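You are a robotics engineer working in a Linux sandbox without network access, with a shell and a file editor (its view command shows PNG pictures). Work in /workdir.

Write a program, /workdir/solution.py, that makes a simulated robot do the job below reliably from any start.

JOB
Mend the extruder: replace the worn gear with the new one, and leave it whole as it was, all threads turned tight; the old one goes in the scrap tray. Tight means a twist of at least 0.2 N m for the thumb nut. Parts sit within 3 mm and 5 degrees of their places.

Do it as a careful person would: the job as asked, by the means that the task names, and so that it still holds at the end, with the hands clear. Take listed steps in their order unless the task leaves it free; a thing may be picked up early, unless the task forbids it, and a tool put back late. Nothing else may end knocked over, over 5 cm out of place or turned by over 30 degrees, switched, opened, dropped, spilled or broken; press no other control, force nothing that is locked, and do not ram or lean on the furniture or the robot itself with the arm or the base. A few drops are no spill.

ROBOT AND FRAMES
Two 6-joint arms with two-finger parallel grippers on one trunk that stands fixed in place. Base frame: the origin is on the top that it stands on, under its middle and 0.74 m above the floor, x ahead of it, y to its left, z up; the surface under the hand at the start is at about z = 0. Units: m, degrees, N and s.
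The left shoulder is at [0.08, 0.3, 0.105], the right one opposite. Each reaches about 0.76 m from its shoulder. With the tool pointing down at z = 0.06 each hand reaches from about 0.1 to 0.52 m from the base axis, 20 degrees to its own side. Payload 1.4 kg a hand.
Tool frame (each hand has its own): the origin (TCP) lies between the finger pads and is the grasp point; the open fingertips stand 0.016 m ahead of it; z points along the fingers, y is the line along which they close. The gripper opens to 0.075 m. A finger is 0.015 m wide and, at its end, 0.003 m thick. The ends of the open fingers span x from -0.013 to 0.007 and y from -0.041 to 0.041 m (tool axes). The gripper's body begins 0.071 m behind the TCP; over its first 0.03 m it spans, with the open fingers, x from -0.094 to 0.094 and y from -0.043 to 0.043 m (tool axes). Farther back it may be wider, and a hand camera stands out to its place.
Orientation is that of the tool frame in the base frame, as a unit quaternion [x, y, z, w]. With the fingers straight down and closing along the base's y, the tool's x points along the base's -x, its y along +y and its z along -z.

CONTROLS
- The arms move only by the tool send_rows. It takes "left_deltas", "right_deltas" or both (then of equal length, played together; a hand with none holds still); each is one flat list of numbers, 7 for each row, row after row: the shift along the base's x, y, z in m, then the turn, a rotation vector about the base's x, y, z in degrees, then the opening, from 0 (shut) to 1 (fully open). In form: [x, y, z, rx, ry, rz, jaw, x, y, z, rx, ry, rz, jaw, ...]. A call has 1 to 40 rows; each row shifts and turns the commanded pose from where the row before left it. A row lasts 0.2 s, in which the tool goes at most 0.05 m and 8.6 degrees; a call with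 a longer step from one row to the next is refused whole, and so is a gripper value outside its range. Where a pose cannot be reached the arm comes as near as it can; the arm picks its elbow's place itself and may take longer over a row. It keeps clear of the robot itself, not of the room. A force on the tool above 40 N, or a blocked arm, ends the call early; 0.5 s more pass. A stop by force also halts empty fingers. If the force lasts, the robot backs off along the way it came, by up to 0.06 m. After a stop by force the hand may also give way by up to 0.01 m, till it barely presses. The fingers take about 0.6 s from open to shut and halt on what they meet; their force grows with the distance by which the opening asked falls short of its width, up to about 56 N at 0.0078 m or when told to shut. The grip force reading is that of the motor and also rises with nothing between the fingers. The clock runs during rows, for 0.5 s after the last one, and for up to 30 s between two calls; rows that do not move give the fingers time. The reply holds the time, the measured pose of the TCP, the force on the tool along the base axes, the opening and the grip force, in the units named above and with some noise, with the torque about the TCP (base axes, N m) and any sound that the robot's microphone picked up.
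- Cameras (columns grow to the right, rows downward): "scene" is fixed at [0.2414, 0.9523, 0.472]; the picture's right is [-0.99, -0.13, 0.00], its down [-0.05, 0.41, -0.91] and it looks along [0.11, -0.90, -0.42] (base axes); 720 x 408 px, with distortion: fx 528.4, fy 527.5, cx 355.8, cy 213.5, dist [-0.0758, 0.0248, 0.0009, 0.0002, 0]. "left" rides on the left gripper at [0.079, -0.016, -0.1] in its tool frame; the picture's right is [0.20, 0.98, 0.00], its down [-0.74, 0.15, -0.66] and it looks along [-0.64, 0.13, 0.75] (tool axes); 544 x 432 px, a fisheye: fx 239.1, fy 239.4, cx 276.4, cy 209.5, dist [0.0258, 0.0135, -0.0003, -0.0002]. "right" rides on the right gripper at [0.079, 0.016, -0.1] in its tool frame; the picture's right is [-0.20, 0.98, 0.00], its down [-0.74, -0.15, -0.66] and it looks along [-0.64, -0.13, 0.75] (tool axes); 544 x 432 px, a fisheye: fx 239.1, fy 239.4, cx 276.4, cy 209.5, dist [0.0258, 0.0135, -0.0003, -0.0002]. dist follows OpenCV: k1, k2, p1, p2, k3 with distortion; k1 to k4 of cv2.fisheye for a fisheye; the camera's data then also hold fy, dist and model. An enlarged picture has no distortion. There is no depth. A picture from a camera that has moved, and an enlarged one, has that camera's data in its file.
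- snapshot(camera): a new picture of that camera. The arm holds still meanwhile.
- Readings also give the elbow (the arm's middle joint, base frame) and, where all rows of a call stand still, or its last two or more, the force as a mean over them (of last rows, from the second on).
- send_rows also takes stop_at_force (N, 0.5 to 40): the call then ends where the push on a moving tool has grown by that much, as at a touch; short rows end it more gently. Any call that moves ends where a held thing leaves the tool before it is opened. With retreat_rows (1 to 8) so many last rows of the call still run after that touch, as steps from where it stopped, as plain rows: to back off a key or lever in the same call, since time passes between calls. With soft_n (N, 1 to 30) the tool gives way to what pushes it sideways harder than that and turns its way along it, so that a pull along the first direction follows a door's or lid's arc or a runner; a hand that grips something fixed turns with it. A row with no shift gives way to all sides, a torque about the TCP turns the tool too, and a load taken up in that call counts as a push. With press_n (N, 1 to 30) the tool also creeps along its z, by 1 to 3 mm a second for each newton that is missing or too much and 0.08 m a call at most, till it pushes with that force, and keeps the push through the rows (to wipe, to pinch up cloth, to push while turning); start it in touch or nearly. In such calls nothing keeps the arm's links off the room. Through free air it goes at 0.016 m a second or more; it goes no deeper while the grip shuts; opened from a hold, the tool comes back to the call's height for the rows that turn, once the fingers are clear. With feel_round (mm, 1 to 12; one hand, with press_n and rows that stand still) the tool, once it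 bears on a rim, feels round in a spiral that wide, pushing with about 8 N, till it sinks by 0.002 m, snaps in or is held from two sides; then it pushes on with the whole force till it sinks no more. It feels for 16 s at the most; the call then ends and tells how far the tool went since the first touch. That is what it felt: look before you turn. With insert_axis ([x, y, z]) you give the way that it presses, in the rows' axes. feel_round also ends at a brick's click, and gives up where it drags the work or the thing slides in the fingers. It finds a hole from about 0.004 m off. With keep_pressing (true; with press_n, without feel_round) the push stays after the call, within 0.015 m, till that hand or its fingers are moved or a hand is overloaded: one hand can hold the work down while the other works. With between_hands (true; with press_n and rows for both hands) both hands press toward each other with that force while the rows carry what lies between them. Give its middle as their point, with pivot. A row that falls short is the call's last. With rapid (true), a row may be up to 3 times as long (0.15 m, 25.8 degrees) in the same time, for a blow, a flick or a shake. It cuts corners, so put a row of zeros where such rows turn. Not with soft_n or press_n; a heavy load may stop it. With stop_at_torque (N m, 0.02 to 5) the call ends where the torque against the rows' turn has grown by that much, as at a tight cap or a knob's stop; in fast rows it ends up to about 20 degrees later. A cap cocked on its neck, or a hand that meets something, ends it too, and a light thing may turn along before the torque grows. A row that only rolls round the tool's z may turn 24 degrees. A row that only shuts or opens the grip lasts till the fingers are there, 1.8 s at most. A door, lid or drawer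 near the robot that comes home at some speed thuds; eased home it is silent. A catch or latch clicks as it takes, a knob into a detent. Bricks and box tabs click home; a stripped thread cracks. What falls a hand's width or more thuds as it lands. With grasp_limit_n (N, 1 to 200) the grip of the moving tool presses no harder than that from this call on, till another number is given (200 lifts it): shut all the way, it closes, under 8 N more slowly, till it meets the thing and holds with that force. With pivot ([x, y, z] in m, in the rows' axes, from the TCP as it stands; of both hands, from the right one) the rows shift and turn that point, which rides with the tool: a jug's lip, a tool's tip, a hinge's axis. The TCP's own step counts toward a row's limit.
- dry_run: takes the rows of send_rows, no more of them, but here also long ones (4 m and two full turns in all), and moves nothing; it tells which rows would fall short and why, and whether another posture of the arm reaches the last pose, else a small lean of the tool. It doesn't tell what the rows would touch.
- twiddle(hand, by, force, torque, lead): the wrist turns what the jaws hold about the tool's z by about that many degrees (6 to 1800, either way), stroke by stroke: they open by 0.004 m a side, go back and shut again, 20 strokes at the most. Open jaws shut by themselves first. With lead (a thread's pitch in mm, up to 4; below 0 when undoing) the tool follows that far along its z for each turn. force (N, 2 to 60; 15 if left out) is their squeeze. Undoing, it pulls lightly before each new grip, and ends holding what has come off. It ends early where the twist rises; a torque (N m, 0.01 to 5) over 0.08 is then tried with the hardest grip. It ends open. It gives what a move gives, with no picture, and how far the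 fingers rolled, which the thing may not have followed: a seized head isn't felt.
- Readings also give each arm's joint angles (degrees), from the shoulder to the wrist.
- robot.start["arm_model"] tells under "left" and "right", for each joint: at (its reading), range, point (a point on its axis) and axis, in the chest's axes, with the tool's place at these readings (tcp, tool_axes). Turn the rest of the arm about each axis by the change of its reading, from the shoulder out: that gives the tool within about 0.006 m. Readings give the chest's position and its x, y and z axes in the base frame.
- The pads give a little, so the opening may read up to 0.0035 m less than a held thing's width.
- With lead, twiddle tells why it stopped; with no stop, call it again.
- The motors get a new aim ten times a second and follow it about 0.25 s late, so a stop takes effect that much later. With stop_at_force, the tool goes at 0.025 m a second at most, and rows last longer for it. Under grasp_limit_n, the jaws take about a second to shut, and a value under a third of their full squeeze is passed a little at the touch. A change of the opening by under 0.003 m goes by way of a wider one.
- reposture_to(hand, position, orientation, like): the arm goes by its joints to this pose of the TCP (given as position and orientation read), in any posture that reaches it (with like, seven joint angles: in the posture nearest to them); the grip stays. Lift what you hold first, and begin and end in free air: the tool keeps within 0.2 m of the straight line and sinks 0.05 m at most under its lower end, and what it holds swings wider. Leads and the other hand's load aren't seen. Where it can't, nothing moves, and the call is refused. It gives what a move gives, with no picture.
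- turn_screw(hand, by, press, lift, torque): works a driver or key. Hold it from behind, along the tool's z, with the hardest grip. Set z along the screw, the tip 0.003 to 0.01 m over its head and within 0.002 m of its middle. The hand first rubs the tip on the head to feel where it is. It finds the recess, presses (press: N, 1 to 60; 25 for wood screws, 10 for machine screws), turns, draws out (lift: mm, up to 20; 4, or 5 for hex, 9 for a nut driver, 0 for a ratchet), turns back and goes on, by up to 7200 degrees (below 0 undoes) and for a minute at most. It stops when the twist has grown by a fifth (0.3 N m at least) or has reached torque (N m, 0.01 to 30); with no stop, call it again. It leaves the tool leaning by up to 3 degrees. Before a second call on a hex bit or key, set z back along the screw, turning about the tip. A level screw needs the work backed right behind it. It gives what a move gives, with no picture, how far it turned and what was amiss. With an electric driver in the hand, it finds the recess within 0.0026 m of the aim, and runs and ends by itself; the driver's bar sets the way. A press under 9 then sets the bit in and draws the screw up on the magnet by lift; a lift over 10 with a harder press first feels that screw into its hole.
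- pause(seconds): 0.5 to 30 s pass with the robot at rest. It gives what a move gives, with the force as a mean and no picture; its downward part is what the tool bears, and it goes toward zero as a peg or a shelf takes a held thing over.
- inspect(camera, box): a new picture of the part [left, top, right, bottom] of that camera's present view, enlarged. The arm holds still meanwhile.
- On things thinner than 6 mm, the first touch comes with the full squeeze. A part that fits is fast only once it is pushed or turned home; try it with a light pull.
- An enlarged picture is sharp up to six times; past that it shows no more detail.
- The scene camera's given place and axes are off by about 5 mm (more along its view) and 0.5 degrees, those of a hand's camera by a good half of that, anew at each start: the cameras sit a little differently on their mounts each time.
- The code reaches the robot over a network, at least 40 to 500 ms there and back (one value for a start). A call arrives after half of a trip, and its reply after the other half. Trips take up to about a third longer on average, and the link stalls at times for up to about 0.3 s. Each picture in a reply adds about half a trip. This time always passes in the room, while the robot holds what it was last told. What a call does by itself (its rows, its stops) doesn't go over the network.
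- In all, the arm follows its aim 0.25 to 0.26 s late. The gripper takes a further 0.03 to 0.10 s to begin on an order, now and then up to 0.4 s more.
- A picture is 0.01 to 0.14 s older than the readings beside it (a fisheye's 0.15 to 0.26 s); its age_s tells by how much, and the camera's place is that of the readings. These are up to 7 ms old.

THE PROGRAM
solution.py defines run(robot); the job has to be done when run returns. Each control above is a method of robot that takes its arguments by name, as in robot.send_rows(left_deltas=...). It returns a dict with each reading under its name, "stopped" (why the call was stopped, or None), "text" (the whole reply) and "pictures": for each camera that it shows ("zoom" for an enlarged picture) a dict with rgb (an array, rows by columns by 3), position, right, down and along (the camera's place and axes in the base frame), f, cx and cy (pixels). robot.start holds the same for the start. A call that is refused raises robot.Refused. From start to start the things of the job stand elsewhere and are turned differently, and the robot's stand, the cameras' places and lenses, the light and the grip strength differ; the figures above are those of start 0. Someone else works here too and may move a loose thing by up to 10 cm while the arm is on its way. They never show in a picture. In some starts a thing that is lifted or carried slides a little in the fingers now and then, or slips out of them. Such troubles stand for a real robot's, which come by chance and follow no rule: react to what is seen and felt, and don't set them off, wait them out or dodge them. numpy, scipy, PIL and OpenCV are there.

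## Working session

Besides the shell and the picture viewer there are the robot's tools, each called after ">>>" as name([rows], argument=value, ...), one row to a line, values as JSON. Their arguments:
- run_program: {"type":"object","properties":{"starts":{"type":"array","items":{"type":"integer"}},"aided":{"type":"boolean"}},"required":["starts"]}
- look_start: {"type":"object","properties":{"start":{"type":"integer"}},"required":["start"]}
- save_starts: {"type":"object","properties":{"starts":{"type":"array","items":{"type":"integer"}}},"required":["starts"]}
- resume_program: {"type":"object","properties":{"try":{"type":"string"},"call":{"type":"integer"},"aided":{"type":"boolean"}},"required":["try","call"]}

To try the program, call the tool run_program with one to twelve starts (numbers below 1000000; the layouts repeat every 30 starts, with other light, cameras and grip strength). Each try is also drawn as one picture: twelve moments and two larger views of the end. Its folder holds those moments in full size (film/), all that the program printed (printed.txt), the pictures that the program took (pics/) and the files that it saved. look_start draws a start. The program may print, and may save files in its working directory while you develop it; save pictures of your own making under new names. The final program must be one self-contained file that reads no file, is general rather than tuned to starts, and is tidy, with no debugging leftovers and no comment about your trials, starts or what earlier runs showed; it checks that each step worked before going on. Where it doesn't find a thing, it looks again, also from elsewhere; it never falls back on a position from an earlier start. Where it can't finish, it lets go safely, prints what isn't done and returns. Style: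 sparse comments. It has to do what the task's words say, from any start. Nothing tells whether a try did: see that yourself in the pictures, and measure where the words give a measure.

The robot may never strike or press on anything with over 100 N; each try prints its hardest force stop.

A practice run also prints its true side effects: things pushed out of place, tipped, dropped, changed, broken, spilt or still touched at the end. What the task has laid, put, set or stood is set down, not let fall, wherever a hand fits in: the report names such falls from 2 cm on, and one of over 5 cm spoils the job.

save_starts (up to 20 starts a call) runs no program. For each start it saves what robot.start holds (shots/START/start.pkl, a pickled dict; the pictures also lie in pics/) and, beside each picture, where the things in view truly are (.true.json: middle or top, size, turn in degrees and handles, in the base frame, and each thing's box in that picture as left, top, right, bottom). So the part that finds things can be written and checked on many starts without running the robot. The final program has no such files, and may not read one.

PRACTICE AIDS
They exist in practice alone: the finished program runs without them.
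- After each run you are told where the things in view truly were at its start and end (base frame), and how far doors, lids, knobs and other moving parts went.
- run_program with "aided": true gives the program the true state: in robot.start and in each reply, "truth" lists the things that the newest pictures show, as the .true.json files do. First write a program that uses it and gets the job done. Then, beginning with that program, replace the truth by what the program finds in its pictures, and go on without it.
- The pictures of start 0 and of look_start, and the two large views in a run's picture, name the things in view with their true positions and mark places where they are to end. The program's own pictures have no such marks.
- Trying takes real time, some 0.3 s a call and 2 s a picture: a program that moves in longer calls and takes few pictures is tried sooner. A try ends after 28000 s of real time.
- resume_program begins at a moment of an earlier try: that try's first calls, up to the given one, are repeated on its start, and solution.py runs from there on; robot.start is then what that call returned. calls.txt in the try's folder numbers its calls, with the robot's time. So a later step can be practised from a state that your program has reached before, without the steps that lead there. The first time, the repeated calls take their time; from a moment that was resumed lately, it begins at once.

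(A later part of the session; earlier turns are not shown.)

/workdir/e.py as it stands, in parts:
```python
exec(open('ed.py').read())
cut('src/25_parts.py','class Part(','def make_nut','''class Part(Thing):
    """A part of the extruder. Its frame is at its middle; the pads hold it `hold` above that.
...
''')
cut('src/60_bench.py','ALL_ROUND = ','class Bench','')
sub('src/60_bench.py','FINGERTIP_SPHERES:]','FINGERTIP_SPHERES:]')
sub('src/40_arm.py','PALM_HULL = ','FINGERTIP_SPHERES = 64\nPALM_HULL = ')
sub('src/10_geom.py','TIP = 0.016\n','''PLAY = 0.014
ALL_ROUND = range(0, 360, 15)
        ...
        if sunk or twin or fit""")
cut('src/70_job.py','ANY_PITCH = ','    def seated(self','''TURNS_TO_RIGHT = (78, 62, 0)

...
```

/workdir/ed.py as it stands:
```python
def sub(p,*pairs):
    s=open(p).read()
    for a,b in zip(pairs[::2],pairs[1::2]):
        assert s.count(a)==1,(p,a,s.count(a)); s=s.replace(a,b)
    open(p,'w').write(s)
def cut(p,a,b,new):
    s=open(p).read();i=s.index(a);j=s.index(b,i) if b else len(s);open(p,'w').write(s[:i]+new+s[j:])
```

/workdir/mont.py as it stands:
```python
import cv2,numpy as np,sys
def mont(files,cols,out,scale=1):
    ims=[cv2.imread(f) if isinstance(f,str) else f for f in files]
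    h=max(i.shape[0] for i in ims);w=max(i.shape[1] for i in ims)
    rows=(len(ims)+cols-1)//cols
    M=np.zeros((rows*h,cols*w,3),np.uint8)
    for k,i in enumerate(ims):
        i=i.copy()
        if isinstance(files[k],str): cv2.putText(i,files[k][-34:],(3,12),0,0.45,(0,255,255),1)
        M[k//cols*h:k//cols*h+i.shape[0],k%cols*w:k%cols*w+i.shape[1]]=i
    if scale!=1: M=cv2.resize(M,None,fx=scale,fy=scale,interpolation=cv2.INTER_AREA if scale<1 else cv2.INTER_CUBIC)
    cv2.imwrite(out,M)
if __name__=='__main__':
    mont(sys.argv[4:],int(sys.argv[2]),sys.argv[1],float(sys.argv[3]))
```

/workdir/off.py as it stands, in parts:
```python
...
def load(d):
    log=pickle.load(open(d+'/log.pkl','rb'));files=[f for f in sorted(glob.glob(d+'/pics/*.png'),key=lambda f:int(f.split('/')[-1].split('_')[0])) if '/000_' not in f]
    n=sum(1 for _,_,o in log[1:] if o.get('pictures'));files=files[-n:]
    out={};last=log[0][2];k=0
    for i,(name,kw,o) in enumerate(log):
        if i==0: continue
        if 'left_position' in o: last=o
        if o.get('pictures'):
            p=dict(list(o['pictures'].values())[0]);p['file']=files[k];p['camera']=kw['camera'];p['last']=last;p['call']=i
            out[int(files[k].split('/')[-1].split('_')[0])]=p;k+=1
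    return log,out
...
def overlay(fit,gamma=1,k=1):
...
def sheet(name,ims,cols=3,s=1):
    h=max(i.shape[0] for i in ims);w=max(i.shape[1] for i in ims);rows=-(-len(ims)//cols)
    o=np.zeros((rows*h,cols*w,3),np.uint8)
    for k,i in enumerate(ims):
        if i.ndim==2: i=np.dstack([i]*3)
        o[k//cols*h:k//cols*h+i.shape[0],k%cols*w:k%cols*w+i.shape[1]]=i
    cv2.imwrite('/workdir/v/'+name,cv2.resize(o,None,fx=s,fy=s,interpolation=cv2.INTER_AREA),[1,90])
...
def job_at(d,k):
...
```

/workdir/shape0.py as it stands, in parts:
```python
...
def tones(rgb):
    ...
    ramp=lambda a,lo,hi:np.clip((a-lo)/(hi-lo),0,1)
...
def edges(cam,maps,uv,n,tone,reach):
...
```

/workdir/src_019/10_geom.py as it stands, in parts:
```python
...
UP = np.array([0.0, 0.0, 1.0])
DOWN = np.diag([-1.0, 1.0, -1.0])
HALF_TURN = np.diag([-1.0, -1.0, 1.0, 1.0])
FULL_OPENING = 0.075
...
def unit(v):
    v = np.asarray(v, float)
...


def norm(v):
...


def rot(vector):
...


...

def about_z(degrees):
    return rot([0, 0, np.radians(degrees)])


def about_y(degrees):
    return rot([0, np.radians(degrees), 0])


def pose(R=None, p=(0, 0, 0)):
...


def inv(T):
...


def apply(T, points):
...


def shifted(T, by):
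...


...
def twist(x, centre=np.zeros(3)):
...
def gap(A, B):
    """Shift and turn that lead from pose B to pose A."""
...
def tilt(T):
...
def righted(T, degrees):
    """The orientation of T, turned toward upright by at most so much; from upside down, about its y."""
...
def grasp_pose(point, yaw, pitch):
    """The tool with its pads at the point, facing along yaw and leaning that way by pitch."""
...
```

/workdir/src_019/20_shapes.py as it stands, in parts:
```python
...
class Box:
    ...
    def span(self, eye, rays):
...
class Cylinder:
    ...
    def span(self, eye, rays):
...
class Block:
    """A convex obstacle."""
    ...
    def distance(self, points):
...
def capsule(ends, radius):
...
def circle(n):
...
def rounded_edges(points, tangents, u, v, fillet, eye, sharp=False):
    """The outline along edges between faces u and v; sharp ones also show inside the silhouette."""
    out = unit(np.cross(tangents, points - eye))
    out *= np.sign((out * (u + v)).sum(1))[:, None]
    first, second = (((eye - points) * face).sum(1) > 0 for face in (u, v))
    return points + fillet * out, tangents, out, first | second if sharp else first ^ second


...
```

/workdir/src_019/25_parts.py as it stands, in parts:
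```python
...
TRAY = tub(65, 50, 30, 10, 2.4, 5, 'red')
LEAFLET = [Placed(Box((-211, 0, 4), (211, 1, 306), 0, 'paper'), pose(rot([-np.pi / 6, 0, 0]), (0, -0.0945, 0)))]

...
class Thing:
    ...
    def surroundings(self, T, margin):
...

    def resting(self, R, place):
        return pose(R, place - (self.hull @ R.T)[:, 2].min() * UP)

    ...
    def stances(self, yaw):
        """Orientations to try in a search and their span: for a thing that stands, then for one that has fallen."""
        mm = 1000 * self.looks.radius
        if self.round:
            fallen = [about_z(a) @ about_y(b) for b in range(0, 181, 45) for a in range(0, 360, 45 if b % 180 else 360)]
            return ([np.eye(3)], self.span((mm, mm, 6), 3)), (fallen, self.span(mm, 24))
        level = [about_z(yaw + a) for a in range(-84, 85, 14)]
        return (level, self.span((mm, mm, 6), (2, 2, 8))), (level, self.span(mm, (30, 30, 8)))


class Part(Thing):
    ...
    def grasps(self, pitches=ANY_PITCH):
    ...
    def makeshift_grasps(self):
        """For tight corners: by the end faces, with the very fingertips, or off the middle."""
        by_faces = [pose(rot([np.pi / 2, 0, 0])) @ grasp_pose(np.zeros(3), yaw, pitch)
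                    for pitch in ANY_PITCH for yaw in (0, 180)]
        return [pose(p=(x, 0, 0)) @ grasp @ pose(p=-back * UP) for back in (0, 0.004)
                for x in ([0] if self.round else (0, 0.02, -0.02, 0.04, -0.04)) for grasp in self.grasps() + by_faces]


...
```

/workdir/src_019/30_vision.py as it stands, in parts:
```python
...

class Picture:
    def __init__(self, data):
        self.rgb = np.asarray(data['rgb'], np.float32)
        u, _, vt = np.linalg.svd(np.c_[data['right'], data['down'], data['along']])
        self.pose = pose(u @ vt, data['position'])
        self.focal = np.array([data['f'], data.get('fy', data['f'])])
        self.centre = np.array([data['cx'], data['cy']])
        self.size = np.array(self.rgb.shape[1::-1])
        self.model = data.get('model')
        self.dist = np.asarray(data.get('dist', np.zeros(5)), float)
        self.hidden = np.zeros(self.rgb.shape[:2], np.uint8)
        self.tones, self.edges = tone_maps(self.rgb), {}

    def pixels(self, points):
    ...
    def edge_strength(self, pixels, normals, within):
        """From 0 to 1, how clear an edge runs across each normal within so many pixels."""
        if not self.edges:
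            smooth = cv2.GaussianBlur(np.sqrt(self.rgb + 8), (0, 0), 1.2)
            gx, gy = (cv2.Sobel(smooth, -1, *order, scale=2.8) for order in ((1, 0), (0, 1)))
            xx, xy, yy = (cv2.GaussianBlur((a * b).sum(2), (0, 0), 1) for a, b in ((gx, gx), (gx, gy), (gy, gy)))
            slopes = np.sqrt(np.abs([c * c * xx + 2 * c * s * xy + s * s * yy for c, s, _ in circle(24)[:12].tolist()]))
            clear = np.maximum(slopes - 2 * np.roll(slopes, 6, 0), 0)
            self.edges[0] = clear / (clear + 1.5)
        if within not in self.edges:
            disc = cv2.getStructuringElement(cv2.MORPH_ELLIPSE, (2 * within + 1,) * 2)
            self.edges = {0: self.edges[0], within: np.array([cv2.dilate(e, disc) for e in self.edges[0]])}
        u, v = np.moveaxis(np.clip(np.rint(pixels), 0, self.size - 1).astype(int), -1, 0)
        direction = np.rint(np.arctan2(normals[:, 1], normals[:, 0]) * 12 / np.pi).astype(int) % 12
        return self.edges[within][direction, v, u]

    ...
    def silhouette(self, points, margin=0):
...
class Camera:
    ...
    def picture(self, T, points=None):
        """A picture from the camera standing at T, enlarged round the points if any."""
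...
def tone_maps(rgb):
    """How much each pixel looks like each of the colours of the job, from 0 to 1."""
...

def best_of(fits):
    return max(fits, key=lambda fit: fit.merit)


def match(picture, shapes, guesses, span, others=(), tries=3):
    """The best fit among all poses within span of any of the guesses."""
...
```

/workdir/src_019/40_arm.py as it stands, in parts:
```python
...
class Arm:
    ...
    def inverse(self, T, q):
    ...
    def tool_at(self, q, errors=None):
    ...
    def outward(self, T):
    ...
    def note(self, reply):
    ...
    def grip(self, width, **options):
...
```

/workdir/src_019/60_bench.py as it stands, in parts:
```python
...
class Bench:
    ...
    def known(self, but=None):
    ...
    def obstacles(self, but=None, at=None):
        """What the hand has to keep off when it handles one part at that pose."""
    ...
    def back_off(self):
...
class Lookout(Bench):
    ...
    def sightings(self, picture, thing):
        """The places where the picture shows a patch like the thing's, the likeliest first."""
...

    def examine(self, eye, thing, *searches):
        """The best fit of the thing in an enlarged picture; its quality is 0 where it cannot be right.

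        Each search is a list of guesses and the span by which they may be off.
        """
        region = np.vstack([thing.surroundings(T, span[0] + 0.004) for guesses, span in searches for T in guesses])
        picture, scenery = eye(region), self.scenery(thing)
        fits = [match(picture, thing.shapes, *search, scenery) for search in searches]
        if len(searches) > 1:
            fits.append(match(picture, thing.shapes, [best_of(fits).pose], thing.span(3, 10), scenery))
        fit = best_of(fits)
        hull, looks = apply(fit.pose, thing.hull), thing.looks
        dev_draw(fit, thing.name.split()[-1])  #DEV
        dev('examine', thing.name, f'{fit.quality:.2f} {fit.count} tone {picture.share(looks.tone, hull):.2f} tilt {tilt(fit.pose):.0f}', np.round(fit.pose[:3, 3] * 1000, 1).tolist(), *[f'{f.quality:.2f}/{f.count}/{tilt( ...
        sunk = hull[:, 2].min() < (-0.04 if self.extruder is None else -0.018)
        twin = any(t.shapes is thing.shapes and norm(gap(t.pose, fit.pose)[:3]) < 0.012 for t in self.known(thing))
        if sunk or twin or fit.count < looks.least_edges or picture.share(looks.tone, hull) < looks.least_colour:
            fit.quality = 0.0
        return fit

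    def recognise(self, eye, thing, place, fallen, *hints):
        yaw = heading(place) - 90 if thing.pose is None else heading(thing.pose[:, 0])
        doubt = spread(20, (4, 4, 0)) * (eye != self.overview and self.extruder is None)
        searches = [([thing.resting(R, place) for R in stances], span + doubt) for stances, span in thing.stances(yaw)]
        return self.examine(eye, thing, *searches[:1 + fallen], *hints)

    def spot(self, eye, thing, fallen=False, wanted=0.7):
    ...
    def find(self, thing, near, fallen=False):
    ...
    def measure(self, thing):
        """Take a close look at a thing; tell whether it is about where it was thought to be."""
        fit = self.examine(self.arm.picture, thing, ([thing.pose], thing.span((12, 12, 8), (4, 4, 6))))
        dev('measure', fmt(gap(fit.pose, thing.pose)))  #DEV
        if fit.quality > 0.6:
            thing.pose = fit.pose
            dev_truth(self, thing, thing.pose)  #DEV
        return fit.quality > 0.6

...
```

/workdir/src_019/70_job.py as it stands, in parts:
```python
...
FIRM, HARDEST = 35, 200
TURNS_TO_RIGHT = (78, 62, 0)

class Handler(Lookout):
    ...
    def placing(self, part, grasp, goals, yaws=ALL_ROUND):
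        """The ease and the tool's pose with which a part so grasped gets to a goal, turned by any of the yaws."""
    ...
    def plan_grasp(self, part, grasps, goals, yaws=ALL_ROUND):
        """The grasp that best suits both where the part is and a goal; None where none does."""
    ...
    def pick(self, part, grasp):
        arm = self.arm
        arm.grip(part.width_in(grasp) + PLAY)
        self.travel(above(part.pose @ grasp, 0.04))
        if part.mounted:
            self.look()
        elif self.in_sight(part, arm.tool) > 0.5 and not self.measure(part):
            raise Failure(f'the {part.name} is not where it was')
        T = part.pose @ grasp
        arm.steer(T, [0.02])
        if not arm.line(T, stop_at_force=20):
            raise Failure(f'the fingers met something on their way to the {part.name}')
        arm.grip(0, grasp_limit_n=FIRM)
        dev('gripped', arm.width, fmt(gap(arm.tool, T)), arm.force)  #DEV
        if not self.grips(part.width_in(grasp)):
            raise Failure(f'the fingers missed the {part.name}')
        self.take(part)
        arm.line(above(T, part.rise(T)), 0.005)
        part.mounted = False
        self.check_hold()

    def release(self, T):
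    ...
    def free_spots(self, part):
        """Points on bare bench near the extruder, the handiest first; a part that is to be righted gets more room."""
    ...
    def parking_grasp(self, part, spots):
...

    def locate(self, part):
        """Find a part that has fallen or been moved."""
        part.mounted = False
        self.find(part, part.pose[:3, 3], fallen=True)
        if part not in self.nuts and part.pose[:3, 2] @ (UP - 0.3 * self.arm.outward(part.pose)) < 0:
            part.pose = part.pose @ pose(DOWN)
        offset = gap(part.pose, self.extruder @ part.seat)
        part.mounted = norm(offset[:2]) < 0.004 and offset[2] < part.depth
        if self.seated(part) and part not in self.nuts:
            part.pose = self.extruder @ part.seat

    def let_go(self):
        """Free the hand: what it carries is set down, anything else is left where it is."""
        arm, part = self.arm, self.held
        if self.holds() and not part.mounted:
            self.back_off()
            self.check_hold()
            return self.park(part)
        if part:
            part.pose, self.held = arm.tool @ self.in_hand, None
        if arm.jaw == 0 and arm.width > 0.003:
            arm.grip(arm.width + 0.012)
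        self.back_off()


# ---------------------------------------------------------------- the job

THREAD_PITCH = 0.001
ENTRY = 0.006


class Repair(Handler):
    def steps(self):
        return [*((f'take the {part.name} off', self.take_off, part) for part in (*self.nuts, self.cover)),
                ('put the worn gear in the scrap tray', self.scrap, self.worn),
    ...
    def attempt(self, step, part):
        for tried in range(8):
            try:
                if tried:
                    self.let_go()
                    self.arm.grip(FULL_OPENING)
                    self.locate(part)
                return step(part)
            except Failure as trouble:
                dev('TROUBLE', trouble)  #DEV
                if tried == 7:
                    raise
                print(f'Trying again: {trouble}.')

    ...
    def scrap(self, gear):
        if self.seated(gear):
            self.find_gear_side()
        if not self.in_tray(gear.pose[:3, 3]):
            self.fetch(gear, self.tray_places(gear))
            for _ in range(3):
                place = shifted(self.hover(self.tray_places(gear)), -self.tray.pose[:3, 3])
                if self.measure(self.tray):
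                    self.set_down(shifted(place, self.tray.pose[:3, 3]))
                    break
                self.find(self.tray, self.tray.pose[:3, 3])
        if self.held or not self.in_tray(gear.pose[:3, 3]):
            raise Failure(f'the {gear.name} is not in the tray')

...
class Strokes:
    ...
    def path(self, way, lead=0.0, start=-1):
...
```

View /workdir/v/a.jpg

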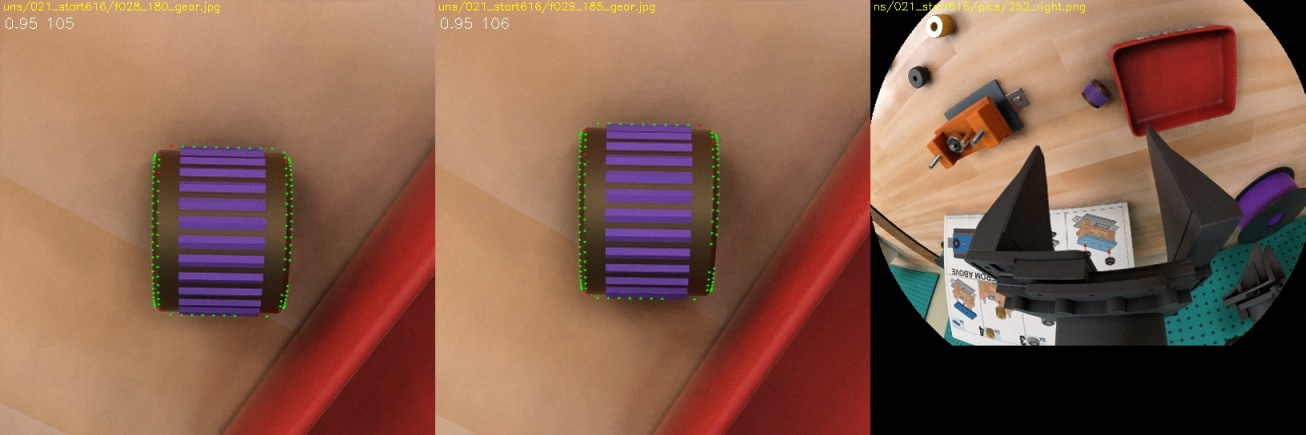

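```bash
cd /workdir && cat > t23.py <<'E'
exec(open('off.py').read())
d='runs/021_start616';job=job_at(d,3);arm=job.arm
log=pickle.load(open(d+'/log.pkl','rb'))
arm.note(log[166][2]);aim=arm.reading;q=arm.q
for i,r in enumerate(np.array(log[168][1]['right_deltas']).reshape(-1,7)):
    aim=twist(np.r_[r[:3],np.radians(r[3:6])],aim[:3,3])@aim;q=arm.inverse(aim,q);T=arm.tool_at(q)
    print(i+1,(apply(T,(0,0,.013))*1000).round(),round(180-tilt(T)),end=' | ' if i%3!=2 else '\n')
print(log[168][2]['text'][:900])
for k in (166,168,170):
    print([(t['name'],t['centre']) for t in log[k][2].get('truth',[]) if t['name'] in('worn gear','scrap tray') and 'centre' in t])
E
python3 t23.py
```

```text
1 [ 420. -202.   92.] 1 | 2 [ 421. -202.  101.] 1 | 3 [ 420. -202.  111.] 1
4 [ 420. -202.  120.] 1 | 5 [ 415. -197.  120.] 1 | 6 [ 411. -191.  120.] 1
7 [ 406. -187.  120.] 1 | 8 [ 402. -182.  120.] 1 | 9 [ 398. -178.  121.] 1
10 [ 394. -174.  121.] 1 | 11 [ 390. -170.  121.] 1 | 12 [ 385. -166.  121.] 1
13 [ 382. -162.  121.] 1 | 14 [ 378. -158.  121.] 1 | 15 [ 374. -155.  121.] 1
16 [ 371. -151.  121.] 1 | 17 [ 367. -148.  121.] 1 | 18 [ 364. -145.  121.] 1
19 [ 361. -141.  121.] 1 | 20 [ 358. -138.  121.] 1 | 21 [ 355. -134.  121.] 1
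22 [ 352. -131.  121.] 1 | 23 [ 349. -128.  121.] 1 | 24 [ 347. -124.  121.] 1
25 [ 344. -121.  121.] 1 | 26 [ 342. -117.  121.] 1 | 27 [ 339. -113.  121.] 1
28 [ 337. -109.  121.] 1 | 29 [ 334. -105.  121.] 1 | 30 [ 332. -102.  121.] 1
31 [330. -97. 121.] 1 | 32 [327. -93. 121.] 1 | 33 [325. -89. 121.] 1
34 [322. -84. 121.] 1 | 35 [319. -79. 121.] 1 | 36 [317. -75. 121.] 1
37 [314. -70. 121.] 1 | 38 [311. -65. 121.] 1 | 39 [307. -59. 121.] 1
40 [304. -54. 121.] 1 | t: 413.0
left_position: [0.3984, 0.2977, 0.1221]
left_orientation: [-0.001, 1.0, -0.001, 0.001]
left_contact_force: [-0.6, -0.4, -0.3]
left_moment: [-0.03, 0.04, 0.0]
left_grip_width: 0.0749
left_finger_force: 0.1
left_joint angles: [0.3, 24.7, 0.0, 75.1, 80.1, 89.9, 0.4]
left_elbow: [0.1901, 0.2989, 0.345]
right_position: [0.3287, -0.0931, 0.1386]
right_orientation: [-0.563, 0.825, 0.004, 0.044]
right_contact_force: [1.2, 1.1, 1.3]
right_moment: [0.0, 0.04, 0.04]
right_grip_width: 0.0
right_finger_force: 19.7
right_joint angles: [41.1, 18.9, 0.0, 78.8, 77.3, 90.2, -27.5]
right_elbow: [0.1389, -0.2308, 0.3551]
right joints allow a turn about the tool's z of: [150.0, -90.0]
chest position: [0.0001, 0.0, 0.1049]
chest axes: [[1.0, 0.0, 0.0], [0.0, 1.0, 0.0], [0.0, 0.0, 1.0]]
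heard: thud
stopped in row 32 (right hand): the held thing left the tool; the commanded pose is now the measured one
[('worn gear', [0.417, -0.204, 0.085]), ('scrap tray', [0.29, -0.035, 0.015])]
[('worn gear', [0.336, -0.089, 0.012]), ('scrap tray', [0.28, -0.021, 0.015])]
[('worn gear', [0.336, -0.089, 0.012]), ('scrap tray', [0.28, -0.021, 0.015])]
```

```bash
cd /workdir && cat > /tmp/p.py <<'E'
exec(open('ed.py').read())
sub('src/70_job.py','''                if tried:
                    self.let_go()
                    self.arm.grip(FULL_OPENING)
                    self.locate(part)
''','''                if tried:
                    self.recover(part)
''','''            arm.grip(arm.width + 0.012)
        self.back_off()
''','''            arm.grip(arm.width + 0.012)
        self.back_off()

    def recover(self, part):
        """After a mishap, find the part again, and the loose things by it, which it may have knocked."""
        self.let_go()
        self.arm.grip(FULL_OPENING)
        self.locate(part)
        for thing in self.known(part):
            near = Block(apply(thing.pose, thing.hull)).distance(apply(part.pose, part.hull)).min() < 0.04
            if near and not thing.mounted and thing is not self.leaflet and not self.measure(thing):
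                self.locate(thing)
''','''    def locate(self, part):
        """Find a part that has fallen or been moved."""
''','''    def locate(self, part):
        """Find a thing that has fallen or been moved."""
        if part is self.tray:
            return self.find(part, part.pose[:3, 3])
''','''                self.find(self.tray, self.tray.pose[:3, 3])
''','''                self.locate(self.tray)
''')
E
python3 /tmp/p.py; cat runs/020_start554/pics/202_zoom.json | tr -d ' \n'; echo; cat > t24.py <<'E'
exec(open('off.py').read())
job=job_at('runs/021_start554',3);arm=job.arm;part=job.cover
def eye(n):
    f=glob.glob(f'runs/020_start554/pics/{n}_*.png')[0];data=json.load(open(f[:-3]+'json'));data['rgb']=cv2.imread(f)[...,::-1].copy()
    m0=inv(pose(Rotation.from_quat(arm.robot.start['left_orientation']).as_matrix(),arm.robot.start['left_position']))@Picture(arm.robot.start['pictures']['left']).pose
    arm.q=arm.inverse(Picture(data).pose@inv(m0),arm.zero);arm.width=.075
    r=arm.robot;r.snapshot=lambda camera:{'pictures':{camera:data}};r.inspect=lambda camera,box:{'pictures':{'zoom':data}}
    return arm.picture
ims=[];dev_draw=lambda fit,name:ims.extend(overlay(fit))
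place=next(job.sightings(eye(199)(),part))
fit=job.recognise(eye(200),part,place,True);part.pose=fit.pose
fit=job.recognise(eye(202),part,part.pose[:3,3]*[1,1,0],True,([part.pose],part.span(8,5)));part.pose=fit.pose
eye(264);arm.width=.058;job.examine(arm.picture,part,([part.pose], part.span((12, 12, 8), (4, 4, 6))))
place=next(job.sightings(eye(267)(),part))
fit=job.recognise(eye(268),part,place,True);part.pose=fit.pose
fit=job.recognise(eye(270),part,part.pose[:3,3]*[1,1,0],True,([part.pose],part.span(8,5)));part.pose=fit.pose
sheet('a.jpg',ims,3,.85)
E
python3 t24.py
```

```text
{"position":[0.3316,0.2629,0.1656],"right":[-0.1396,0.9902,0.0075],"down":[0.7528,0.1013,0.6505],"along":[0.6434,0.0964,-0.7594],"f":383.2,"cx":274.3,"cy":457.9,"age_s":0.224}
sighting cover [0.42, 0.3, 0.0] 0.42
examine cover 0.62 151 tone 0.99 tilt 12 [403.1, 277.0, -6.7] 0.55/134/11 0.62/151/12
examine cover 0.59 154 tone 0.99 tilt 8 [400.7, 280.2, 0.2] 0.59/153/7 0.59/154/8 0.55/121/12
examine cover 0.49 110 tone 0.97 tilt 8 [400.3, 281.3, 7.5]
sighting cover [0.39, 0.27, 0.0] 0.69
examine cover 0.69 185 tone 0.96 tilt 8 [399.7, 281.2, 13.7] 0.60/136/1 0.69/185/8
examine cover 0.97 260 tone 0.99 tilt 19 [398.7, 279.9, 12.0] 0.61/161/8 0.62/163/9 0.97/260/19
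```

View /workdir/v/a.jpg

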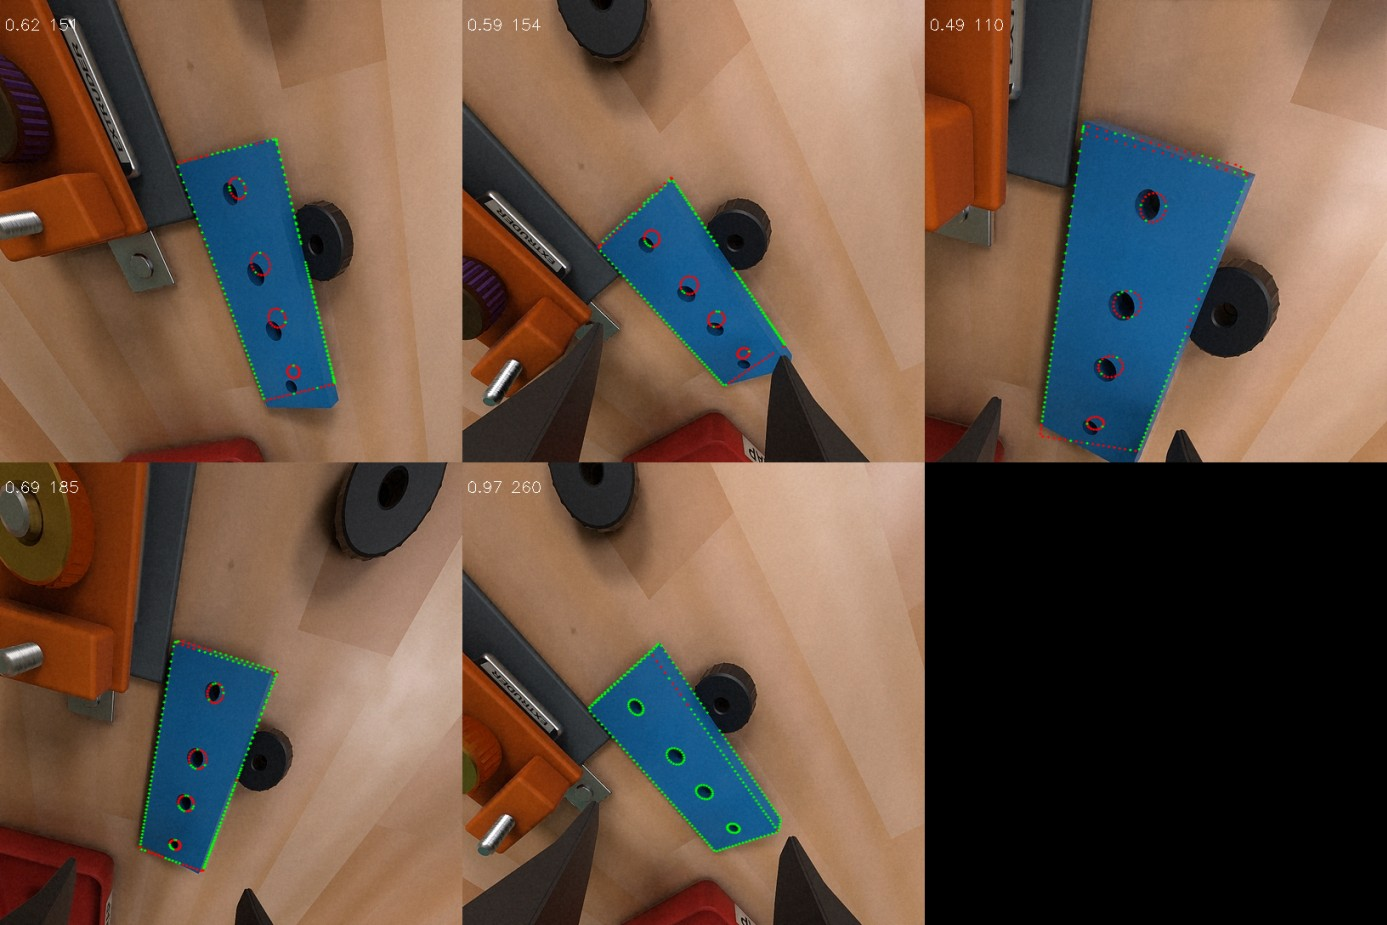

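```bash
cd /workdir && cat > t25.py <<'E'
exec(open('off.py').read())
dev=dev_draw=lambda *a:0
rng=np.random.default_rng(int(sys.argv[1]))
job=job_at('runs/021_start554',3);arm=job.arm;part=job.cover
for t in job.things:
    if t is not part: t.pose=None
job.extruder=pose(p=(2,2,0))
def render(C,T,region):
    P=apply(inv(C),region);xy=P[:,:2]/P[:,2:];lo,hi=xy.min(0),xy.max(0);f=544/(hi-lo).max();c=272-f*(lo+hi)/2
    im=np.zeros((1088,1088,3),np.uint8)+np.uint8((170,128,95))
    px=lambda X:np.int32(((lambda P:P[:,:2]/P[:,2:])(apply(inv(C)@T,X))*f+c+.25)*2*16)
    eye=apply(inv(T),C[:3,3]);H=part.hull
    for k in range(3):
        for s in(-1,1):
            F=H[H[:,k]*s>0]
            if (eye[k]-F[0,k])*s>0:
                sh=.75+.3*s*T[:3,k]@unit([.3,.2,1]);cv2.fillConvexPoly(im,cv2.convexHull(px(F)),tuple(float(x) for x in sh*np.array((28,95,145))),8,4)
                if k==2:
                    for x,r in((-40,3.5),(-12,4.5),(12,4.5),(40,3.5)): cv2.fillConvexPoly(im,px(([x,0,5*s]+r*circle(30))*1e-3),(25,52,85),8,4)
    im=cv2.GaussianBlur(cv2.resize(im,None,fx=.5,fy=.5,interpolation=cv2.INTER_AREA),(0,0),.7)+rng.normal(0,2,(544,544,3))
    return Picture(dict(rgb=im,f=f,cx=c[0],cy=c[1],position=C[:3,3],right=C[:3,0],down=C[:3,1],along=C[:3,2]))
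ok=[];t0=time.time()
for n in range(int(sys.argv[2])):
    kind=n%4;roll,pitch=[(rng.uniform(-30,30),rng.uniform(-12,12)),(rng.uniform(30,90)*rng.choice([-1,1]),rng.uniform(-5,5)),(rng.uniform(-10,10),rng.uniform(20,70)*rng.choice([-1,1])),(rng.uniform(-45,45),rng.uniform(-35,35))][kind]
    T=part.resting(about_z(rng.uniform(0,360))@about_y(pitch)@rot([np.radians(roll),0,0]),np.array([.4,.3,0]))
    C=grasp_pose(np.array([.4,.3,.15])+[*rng.uniform(-.05,.05,2),0],rng.uniform(-90,90),0)@arm.mount
    place=C[:3,3]+(T[:3,3]-C[:3,3])*(C[2,3]-.005)/(C[2,3]-T[2,3]);place=(place+T[:3,0]*rng.uniform(-.02,.02))*[1,1,0]
    part.pose=np.eye(4)
    f1=job.recognise(lambda r:render(C,T,r),part,place,True);part.pose=f1.pose
    place=part.pose[:3,3]*[1,1,0];h=apply(part.pose,part.hull)[:,2]
    C=grasp_pose(place+(h.max()+.05)*UP,0,0)@arm.mount
    f2=job.recognise(lambda r:render(C,T,r),part,place+max(0,h.min())*UP,True,([part.pose],part.span(8,5)))
    err=lambda f:(norm(gap(f.pose,T)[:3])*1000,np.degrees(np.arccos(np.abs(np.diag(inv(f.pose)@T)[:3]).min())))
    good=f1.quality>.6 and f2.quality>.6 and max(err(f2))<3;ok.append(good)
    if not good: print(f'roll {roll:.0f} pitch {pitch:.0f} q {f1.quality:.2f} {f2.quality:.2f}',np.round(err(f1)),np.round(err(f2)))
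print(np.reshape(ok,(-1,4)).mean(0),(time.time()-t0)/len(ok)/2)
E
python3 t25.py 0 24
```

```text
roll 3 pitch -51 q 0.00 0.00 [72. 90.] [24. 36.]
roll 85 pitch 3 q 0.00 0.00 [38. 70.] [62. 89.]
roll -80 pitch 2 q 0.00 0.00 [14. 72.] [87. 64.]
roll 17 pitch -3 q 0.60 0.98 [18. 31.] [0. 0.]
roll 81 pitch -1 q 0.00 0.84 [95. 61.] [22. 37.]
roll -42 pitch -0 q 0.00 0.96 [54. 44.] [0. 0.]
roll -26 pitch -6 q 0.55 0.60 [10. 26.] [22. 34.]
roll -76 pitch 5 q 0.00 0.99 [68. 86.] [2. 6.]
roll 38 pitch 3 q 0.00 0.58 [67. 47.] [28. 40.]
[0.67 0.17 0.83 0.83] 3.871328353881836
```

```bash
cd /workdir && cat > /tmp/p.py <<'E'
exec(open('ed.py').read())
sub('src/25_parts.py','''        return (level, self.span((mm, mm, 6), (2, 2, 8))), (level, self.span(mm, (30, 30, 8)))
''','''        fallen = [R @ about_x(roll) for R in level for roll in (-45, 0, 45, 90)]
        return (level, self.span((mm, mm, 6), (2, 2, 8))), (fallen, self.span(mm, (24, 24, 24)))

    def lookalikes(self, T):
        """Poses whose outline is easily taken for that at T."""
        turns = [] if self.round else [about_x(a) @ about_y(b) for a in (-36, -18, 0, 18, 36) for b in (-20, 0, 20)]
        return [T @ pose(R) for R in turns] or [T]
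''','pose(rot([np.pi / 2, 0, 0]))','pose(about_x(90))','pose(rot([-np.pi / 6, 0, 0]),','pose(about_x(-30),')
sub('src/10_geom.py','''def about_z(degrees):
    return rot([0, 0, np.radians(degrees)])


def about_y(degrees):
    return rot([0, np.radians(degrees), 0])
''','''def about_x(degrees):
    return rot([np.radians(degrees), 0, 0])


def about_y(degrees):
    return rot([0, np.radians(degrees), 0])


def about_z(degrees):
    return rot([0, 0, np.radians(degrees)])
''')
sub('src/60_bench.py','''        if len(searches) > 1:
            fits.append(match(picture, thing.shapes, [best_of(fits).pose], thing.span(3, 10), scenery))
''','''        for _ in range(4 if len(searches) > 1 else 0):
            fits.append(match(picture, thing.shapes, thing.lookalikes(best_of(fits).pose), thing.span(3, 10), scenery))
            if thing.round or fits[-1].merit < 1.03 * best_of(fits[:-1]).merit:
                break
''')
E
python3 /tmp/p.py; (timeout 560 python3 t25.py 0 24 >o1.txt 2>&1 & timeout 560 python3 t25.py 1 24 > o2.txt 2>&1; wait); cat o1.txt o2.txt
```

```text
(no output)
```

```bash
cd /workdir && timeout 500 python3 -m cProfile -s tottime t25.py 0 4 2>&1 | head -22 | cut -c1-130
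```

```text
roll 3 pitch -51 q 0.00 0.00 [26. 90.] [44. 36.]
roll 2 pitch 22 q 0.61 0.74 [25. 68.] [2. 8.]
[1. 1. 0. 0.] 16.558243066072464
         6194547 function calls (6179356 primitive calls) in 133.283 seconds

   Ordered by: internal time

   ncalls  tottime  percall  cumtime  percall filename:lineno(function)
     5424   77.326    0.014   77.326    0.014 {dilate}
   200302    6.364    0.000    6.434    0.000 10_geom.py:67(apply)
   315742    6.110    0.000    6.110    0.000 {method 'reduce' of 'numpy.ufunc' objects}
    80062    4.526    0.000    9.351    0.000 30_vision.py:16(pixels)
       32    3.518    0.110  132.025    4.126 30_vision.py:210(match)
    88939    3.498    0.000    3.498    0.000 _methods.py:98(_clip)
     2112    3.344    0.002    7.047    0.003 30_vision.py:229(<genexpr>)
    74011    2.825    0.000    2.825    0.000 {Rodrigues}
     1172    2.679    0.002   82.379    0.070 30_vision.py:35(edge_strength)
     5156    2.608    0.001    5.703    0.001 30_vision.py:31(sample)
     2340    1.807    0.001    6.414    0.003 30_vision.py:154(nearest_edges)
     9360    1.672    0.000    1.672    0.000 {remap}
     6275    1.506    0.000    1.506    0.000 {built-in method numpy.array}
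    32746    0.942    0.000    0.942    0.000 {method 'astype' of 'numpy.ndarray' objects}
```

```bash
cd /workdir && cat > /tmp/p.py <<'E'
exec(open('ed.py').read())
sub('src/30_vision.py','''            self.edges[0] = clear / (clear + 1.5)
        if within not in self.edges:
            disc = cv2.getStructuringElement(cv2.MORPH_ELLIPSE, (2 * within + 1,) * 2)
            self.edges = {0: self.edges[0], within: np.array([cv2.dilate(e, disc) for e in self.edges[0]])}
''','''            self.edges.append(np.rint(255 * clear / (clear + 1.5)).astype(np.uint8))
        while len(self.edges) <= min(within, WIDEST_EDGE):
            brush = cv2.getStructuringElement(cv2.MORPH_CROSS if len(self.edges) % 3 < 2 else cv2.MORPH_RECT, (3, 3))
            self.edges.append(np.array([cv2.dilate(e, brush) for e in self.edges[-1]]))
''','''        return self.edges[within][direction, v, u]''','''        return self.edges[min(within, WIDEST_EDGE)][direction, v, u] / 255''',
'tone_maps(self.rgb), {}','tone_maps(self.rgb), []','''class Picture:''','''WIDEST_EDGE = 40


class Picture:''')
E
python3 /tmp/p.py; (timeout 560 python3 -u t25.py 0 24 >o1.txt 2>&1 & timeout 560 python3 -u t25.py 1 24 > o2.txt 2>&1; wait); cat o1.txt o2.txt
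```

```text
roll 3 pitch -51 q 0.00 0.00 [26. 90.] [44. 36.]
roll 2 pitch 22 q 0.61 0.74 [25. 68.] [2. 8.]
roll 85 pitch 3 q 1.00 0.83 [0. 0.] [52. 45.]
roll -9 pitch 58 q 0.00 0.00 [57. 86.] [71. 81.]
roll -76 pitch 5 q 0.00 0.85 [ 3. 48.] [28. 10.]
roll -13 pitch -1 q 0.00 1.00 [17. 68.] [0. 0.]
[0.83 0.67 0.67 0.83] 6.2875815480947495
roll 87 pitch 1 q 0.99 0.93 [0. 0.] [10.  2.]
roll 2 pitch 28 q 0.00 0.98 [59. 67.] [0. 0.]
roll -14 pitch 25 q 1.00 0.87 [0. 0.] [1. 4.]
roll 18 pitch -7 q 0.00 1.00 [48. 51.] [0. 0.]
roll 40 pitch -1 q 0.00 0.98 [30. 46.] [0. 0.]
roll 10 pitch -11 q 0.94 0.89 [0. 0.] [1. 4.]
roll -3 pitch 68 q 0.71 0.00 [54. 66.] [29. 70.]
[0.83 0.67 0.67 0.67] 6.429392779866855
```

```bash
cd /workdir && cp src_019/30_vision.py src/30_vision.py && cat > /tmp/p.py <<'E'
exec(open('ed.py').read())
sub('src/25_parts.py','''        fallen = [R @ about_x(roll) for R in level for roll in (-45, 0, 45, 90)]
        return (level, self.span((mm, mm, 6), (2, 2, 8))), (fallen, self.span(mm, (24, 24, 24)))

    def lookalikes(self, T):
        """Poses whose outline is easily taken for that at T."""
        turns = [] if self.round else [about_x(a) @ about_y(b) for a in (-36, -18, 0, 18, 36) for b in (-20, 0, 20)]
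        return [T @ pose(R) for R in turns] or [T]
''','''        return (level, self.span((mm, mm, 6), (2, 2, 8))), (level, self.span(mm, (30, 30, 8)))
''')
sub('src/60_bench.py','''        for _ in range(4 if len(searches) > 1 else 0):
            fits.append(match(picture, thing.shapes, thing.lookalikes(best_of(fits).pose), thing.span(3, 10), scenery))
            if thing.round or fits[-1].merit < 1.03 * best_of(fits[:-1]).merit:
                break
''','''        if len(searches) > 1:
            if thing is self.cover:
                guesses = by_silhouette(picture, thing, searches[0][0][0][:3, 3] - thing.base * UP)
                fits.append(match(picture, thing.shapes, guesses, thing.span(8, 9), scenery, 6))
            fits.append(match(picture, thing.shapes, [best_of(fits).pose], thing.span(3, 10), scenery))
''')
sub('src/30_vision.py','''def best_of(fits):''','''def by_silhouette(picture, thing, place):
    """Among all the ways that a thing may lie at a place, those that best fill the patch of its colour there."""
    near = picture.silhouette(capsule([place], 2 * norm(thing.hull[0])))
    labels = cv2.connectedComponents(near * (picture.tones[thing.looks.tone] > 0.5))[1]
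    patch = np.argwhere(labels == np.bincount(labels[labels > 0], minlength=1).argmax())[:, ::-1]
    ways = circle(24)[:, :2]
    extent = (patch @ ways.T).max(0)
    poses = [thing.resting(about_z(yaw) @ about_y(pitch) @ about_x(roll), place)
             for yaw, pitch, roll in itertools.product(range(0, 180, 9), range(-78, 79, 13), range(0, 180, 15))]
    hulls, shifts = np.array([apply(T, thing.hull) for T in poses]), np.zeros((len(poses), 3))
    per_pixel = 0.01 * np.linalg.pinv(picture.pixels(place + 0.01 * np.eye(3)[:2]) - picture.pixels(place))
    for _ in range(8):
        misses = extent - (picture.pixels(hulls + shifts[:, None]) @ ways.T).max(1)
        shifts[:, :2] += misses @ ways @ per_pixel / 18
    cost = np.abs(misses - 0.5 * misses.mean(1, keepdims=True)).mean(1)
    return [shifted(poses[i], shifts[i]) for i in cost.argsort()[:14]]


def best_of(fits):''')
sub('src/20_shapes.py','''    first, second = (((eye - points) * face).sum(1) > 0 for face in (u, v))
    return points + fillet * out, tangents, out, first | second if sharp else first ^ second
''','''    first, second = ((unit(eye - points) * face).sum(1) for face in (u, v))
    return points + fillet * out, tangents, out, (first * second < 0) | sharp & (np.minimum(first, second) > 0.12)
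''')
E
python3 /tmp/p.py; sed -i 's/^    place=C\[:3,3\]+/    T=above(T,rng.normal()*.004);place=C[:3,3]+/' t25.py; (timeout 560 python3 -u t25.py 0 36 >o1.txt 2>&1 & timeout 560 python3 -u t25.py 1 36 > o2.txt 2>&1; wait); cat o1.txt o2.txt; python3 t24.py
```

```text
[1. 1. 1. 1.] 5.954853786362542
[1. 1. 1. 1.] 6.047787722614077
sighting cover [0.42, 0.3, 0.0] 0.42
examine cover 0.96 237 tone 0.99 tilt 20 [400.3, 281.3, 13.0] 0.45/109/2 0.56/114/12 0.96/237/20
examine cover 0.93 213 tone 0.99 tilt 19 [399.3, 280.9, 10.9] 0.52/104/0 0.93/213/19 0.93/213/19 0.93/213/19
examine cover 0.98 252 tone 0.95 tilt 19 [398.7, 280.6, 13.2]
sighting cover [0.39, 0.27, 0.0] 0.69
examine cover 0.98 251 tone 0.96 tilt 19 [400.0, 280.7, 13.6] 0.62/128/0 0.90/239/19 0.98/251/19
examine cover 0.97 239 tone 0.99 tilt 19 [399.0, 280.0, 11.6] 0.47/117/0 0.97/239/19 0.97/239/19 0.97/239/19
```

```bash
cd /workdir && cat > /tmp/p.py <<'E'
exec(open('ed.py').read())
sub('src/25_parts.py','''    def resting(self''','''    def region(self, searches):
        return np.vstack([self.surroundings(T, span[0] + 0.004) for guesses, span in searches for T in guesses])

    def resting(self''')
cut('src/60_bench.py','    def examine(self','        fit = best_of(fits)','''    def examine(self, picture, thing, searches):
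        """The best fit of the thing in the picture; its quality is 0 where it cannot be right.

        Each search is a list of guesses and the span by which they may be off.
        """
        scenery = self.scenery(thing)
        fits = [match(picture, thing.shapes, *search, scenery) for search in searches]
        if len(searches) > 1:
            fits.append(match(picture, thing.shapes, [best_of(fits).pose], thing.span(3, 10), scenery))
''')
sub('src/60_bench.py','''        return self.examine(eye, thing, *searches[:1 + fallen], *hints)
''','''        searches[1 + fallen:] = hints
        picture = eye(thing.region(searches))
        if fallen and thing is self.cover:
            searches.append((by_silhouette(picture, thing, place), thing.span(8, 9)))
        return self.examine(picture, thing, searches)
''','''        fit = self.examine(self.arm.picture, thing, ([thing.pose], thing.span((12, 12, 8), (4, 4, 6))))
''','''        searches = [([thing.pose], thing.span((12, 12, 8), (4, 4, 6)))]
        fit = self.examine(self.arm.picture(thing.region(searches)), thing, searches)
''')
sub('src/70_job.py','(78, 62, 0)','(78, 62, 40, 0)','''        part.mounted = False
        self.find(part, part.pose[:3, 3], fallen=True)
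''','''        last, part.mounted = part.pose, False
        self.find(part, last[:3, 3], fallen=True)
''','''            part.pose = part.pose @ pose(DOWN)
''','''            part.pose = part.pose @ pose(DOWN)
        if part.pose[:, 0] @ last[:, 0] < 0:
            part.pose = part.pose @ HALF_TURN
''')
E
python3 /tmp/p.py; sed -n '/def examine/,/def spot/p' src/60_bench.py | grep -v DEV; cat > t26.py <<'E'
exec(open('off.py').read())
_dev=dev;dev=lambda *a: a[-1] and a[0]=='plan' and print(*a[2:],end=' || ')
rng=np.random.default_rng(int(sys.argv[1]))
runs=[d for d in sorted(glob.glob('runs/01[57]_*')) if os.path.exists(d+'/state_5.txt')]
for trial in range(int(sys.argv[2])):
    d=runs[rng.integers(len(runs))];job=job_at(d,5);part=job.cover;blocks=job.obstacles(part)
    pts=np.array(list(itertools.product(np.linspace(-.052,.052,30),np.linspace(-.022,.022,14),(-.005,.005))))
    s=np.sign(apply(inv(job.extruder),part.pose[:3,3])[1]);kind=trial%3
    a=[90,rng.uniform(50,75),rng.uniform(25,65)][kind]
    R=about_z(rng.uniform(-40,40))@about_x(90) if kind==0 else about_x(-s*a) if kind==1 else about_z(rng.uniform(-30,30))@about_x(-s*a)@about_z(90)
    x=rng.uniform(-.03,.03)
    for y in np.arange(.02,.2,.001):
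        part.pose=part.resting(job.extruder[:3,:3]@R,apply(job.extruder,[x,s*y,0]))
        if min(b.distance(apply(part.pose,pts)).min() for b in blocks)>0: break
    print(d[9:],kind,round(a),round(y,3),end=': ');t=time.time()
    try:
        for n in range(3):
            if part.pose[:3, 2] @ (UP - 0.3 * job.arm.outward(part.pose)) < 0: part.pose=part.pose@pose(DOWN)
            if job.plan_grasp(part,part.grasps((0,8,15,25,-15)),[job.extruder@part.seat],[0,180]) is not None: res=n;break
            spots=job.free_spots(part);g=job.parking_grasp(part,spots)
            for R in [righted(part.pose,a) for a in TURNS_TO_RIGHT]:
                T=job.placing(part,g,[part.resting(R,s) for s in spots])[1]
                if T is not None: break
            P=T@inv(g);a=tilt(P);to=0 if a<76 else 90
            part.pose=part.resting(righted(P,a-to),P[:3,3]*[1,1,0]);print('put',round(a),end=' ')
        else: res='loop'
    except Failure as e: res='none'
    print(res,round(time.time()-t),flush=True)
E
(timeout 560 python3 -u t26.py 0 9 >o1.txt 2>&1 & timeout 560 python3 -u t26.py 1 9 > o2.txt 2>&1; wait); cat o1.txt o2.txt | sed 's/tilt 0>0.*|| //'
```

```text
    def examine(self, picture, thing, searches):
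        """The best fit of the thing in the picture; its quality is 0 where it cannot be right.

        Each search is a list of guesses and the span by which they may be off.
        """
        scenery = self.scenery(thing)
        fits = [match(picture, thing.shapes, *search, scenery) for search in searches]
        if len(searches) > 1:
            fits.append(match(picture, thing.shapes, [best_of(fits).pose], thing.span(3, 10), scenery))
        fit = best_of(fits)
        hull, looks = apply(fit.pose, thing.hull), thing.looks
        sunk = hull[:, 2].min() < (-0.04 if self.extruder is None else -0.018)
        twin = any(t.shapes is thing.shapes and norm(gap(t.pose, fit.pose)[:3]) < 0.012 for t in self.known(thing))
        if sunk or twin or fit.count < looks.least_edges or picture.share(looks.tone, hull) < looks.least_colour:
            fit.quality = 0.0
        return fit

    def recognise(self, eye, thing, place, fallen, *hints):
        yaw = heading(place) - 90 if thing.pose is None else heading(thing.pose[:, 0])
        doubt = spread(20, (4, 4, 0)) * (eye != self.overview and self.extruder is None)
        searches = [([thing.resting(R, place) for R in stances], span + doubt) for stances, span in thing.stances(yaw)]
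        searches[1 + fallen:] = hints
        picture = eye(thing.region(searches))
        if fallen and thing is self.cover:
            searches.append((by_silhouette(picture, thing, place), thing.span(8, 9)))
        return self.examine(picture, thing, searches)

    def spot(self, eye, thing, fallen=False, wanted=0.7):
start3 0 90 0.065: tilt 90>50 lean 0>40 w 0.010 [ 0.  9. -0.] 2.87 2.04 || put 50 1 5
start14 1 73 0.035: none 3
start13 2 58 0.036: tilt 58>0 lean 43>15 w 0.044 [ 3.  0. 15.] 1.22 1.82 || 0 0
start10 0 90 0.095: tilt 90>50 lean 0>40 w 0.010 [-0.  9. -0.] 2.7 2.1 || put 50 1 7
start0 1 57 0.042: none 2
start10 2 52 0.029: tilt 52>0 lean 37>15 w 0.044 [-37.   0.  15.] 1.51 2.1 || put 0 1 3
start2 0 90 0.051: tilt 90>50 lean 0>40 w 0.010 [ 0. 13. -0.] 2.21 1.94 || put 50 1 6
start27 1 67 0.037: none 4
start11 2 37 0.059: tilt 37>0 lean 7>30 w 0.044 [ 6.  0. 15.] 2.31 1.8 || put 0 1 1
start9 0 90 0.07: tilt 90>50 lean 15>42 w 0.010 [-3. 11. -0.] 2.3 2.1 || put 50 1 5
start10 1 61 0.039: none 4
start14 2 55 0.035: tilt 55>0 lean 40>15 w 0.044 [ 3.  0. 15.] 1.68 1.78 || 0 0
start11 0 90 0.042: tilt 90>50 lean 0>40 w 0.010 [-40.  13.  -0.] 1.5 1.97 || put 50 1 4
start27 1 55 0.042: none 2
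start27 2 44 0.055: tilt 44>0 lean 44>0 w 0.044 [ 0.  0. 13.] 1.69 2.01 || 0 0
start12 0 90 0.064: tilt 90>50 lean 0>40 w 0.010 [-0. 13. -0.] 2.23 2.1 || put 50 1 6
start16 1 63 0.038: none 4
start9 2 62 0.036: tilt 62>0 lean 47>15 w 0.044 [ 3.  0. 15.] 1.25 1.56 || 0 0
```

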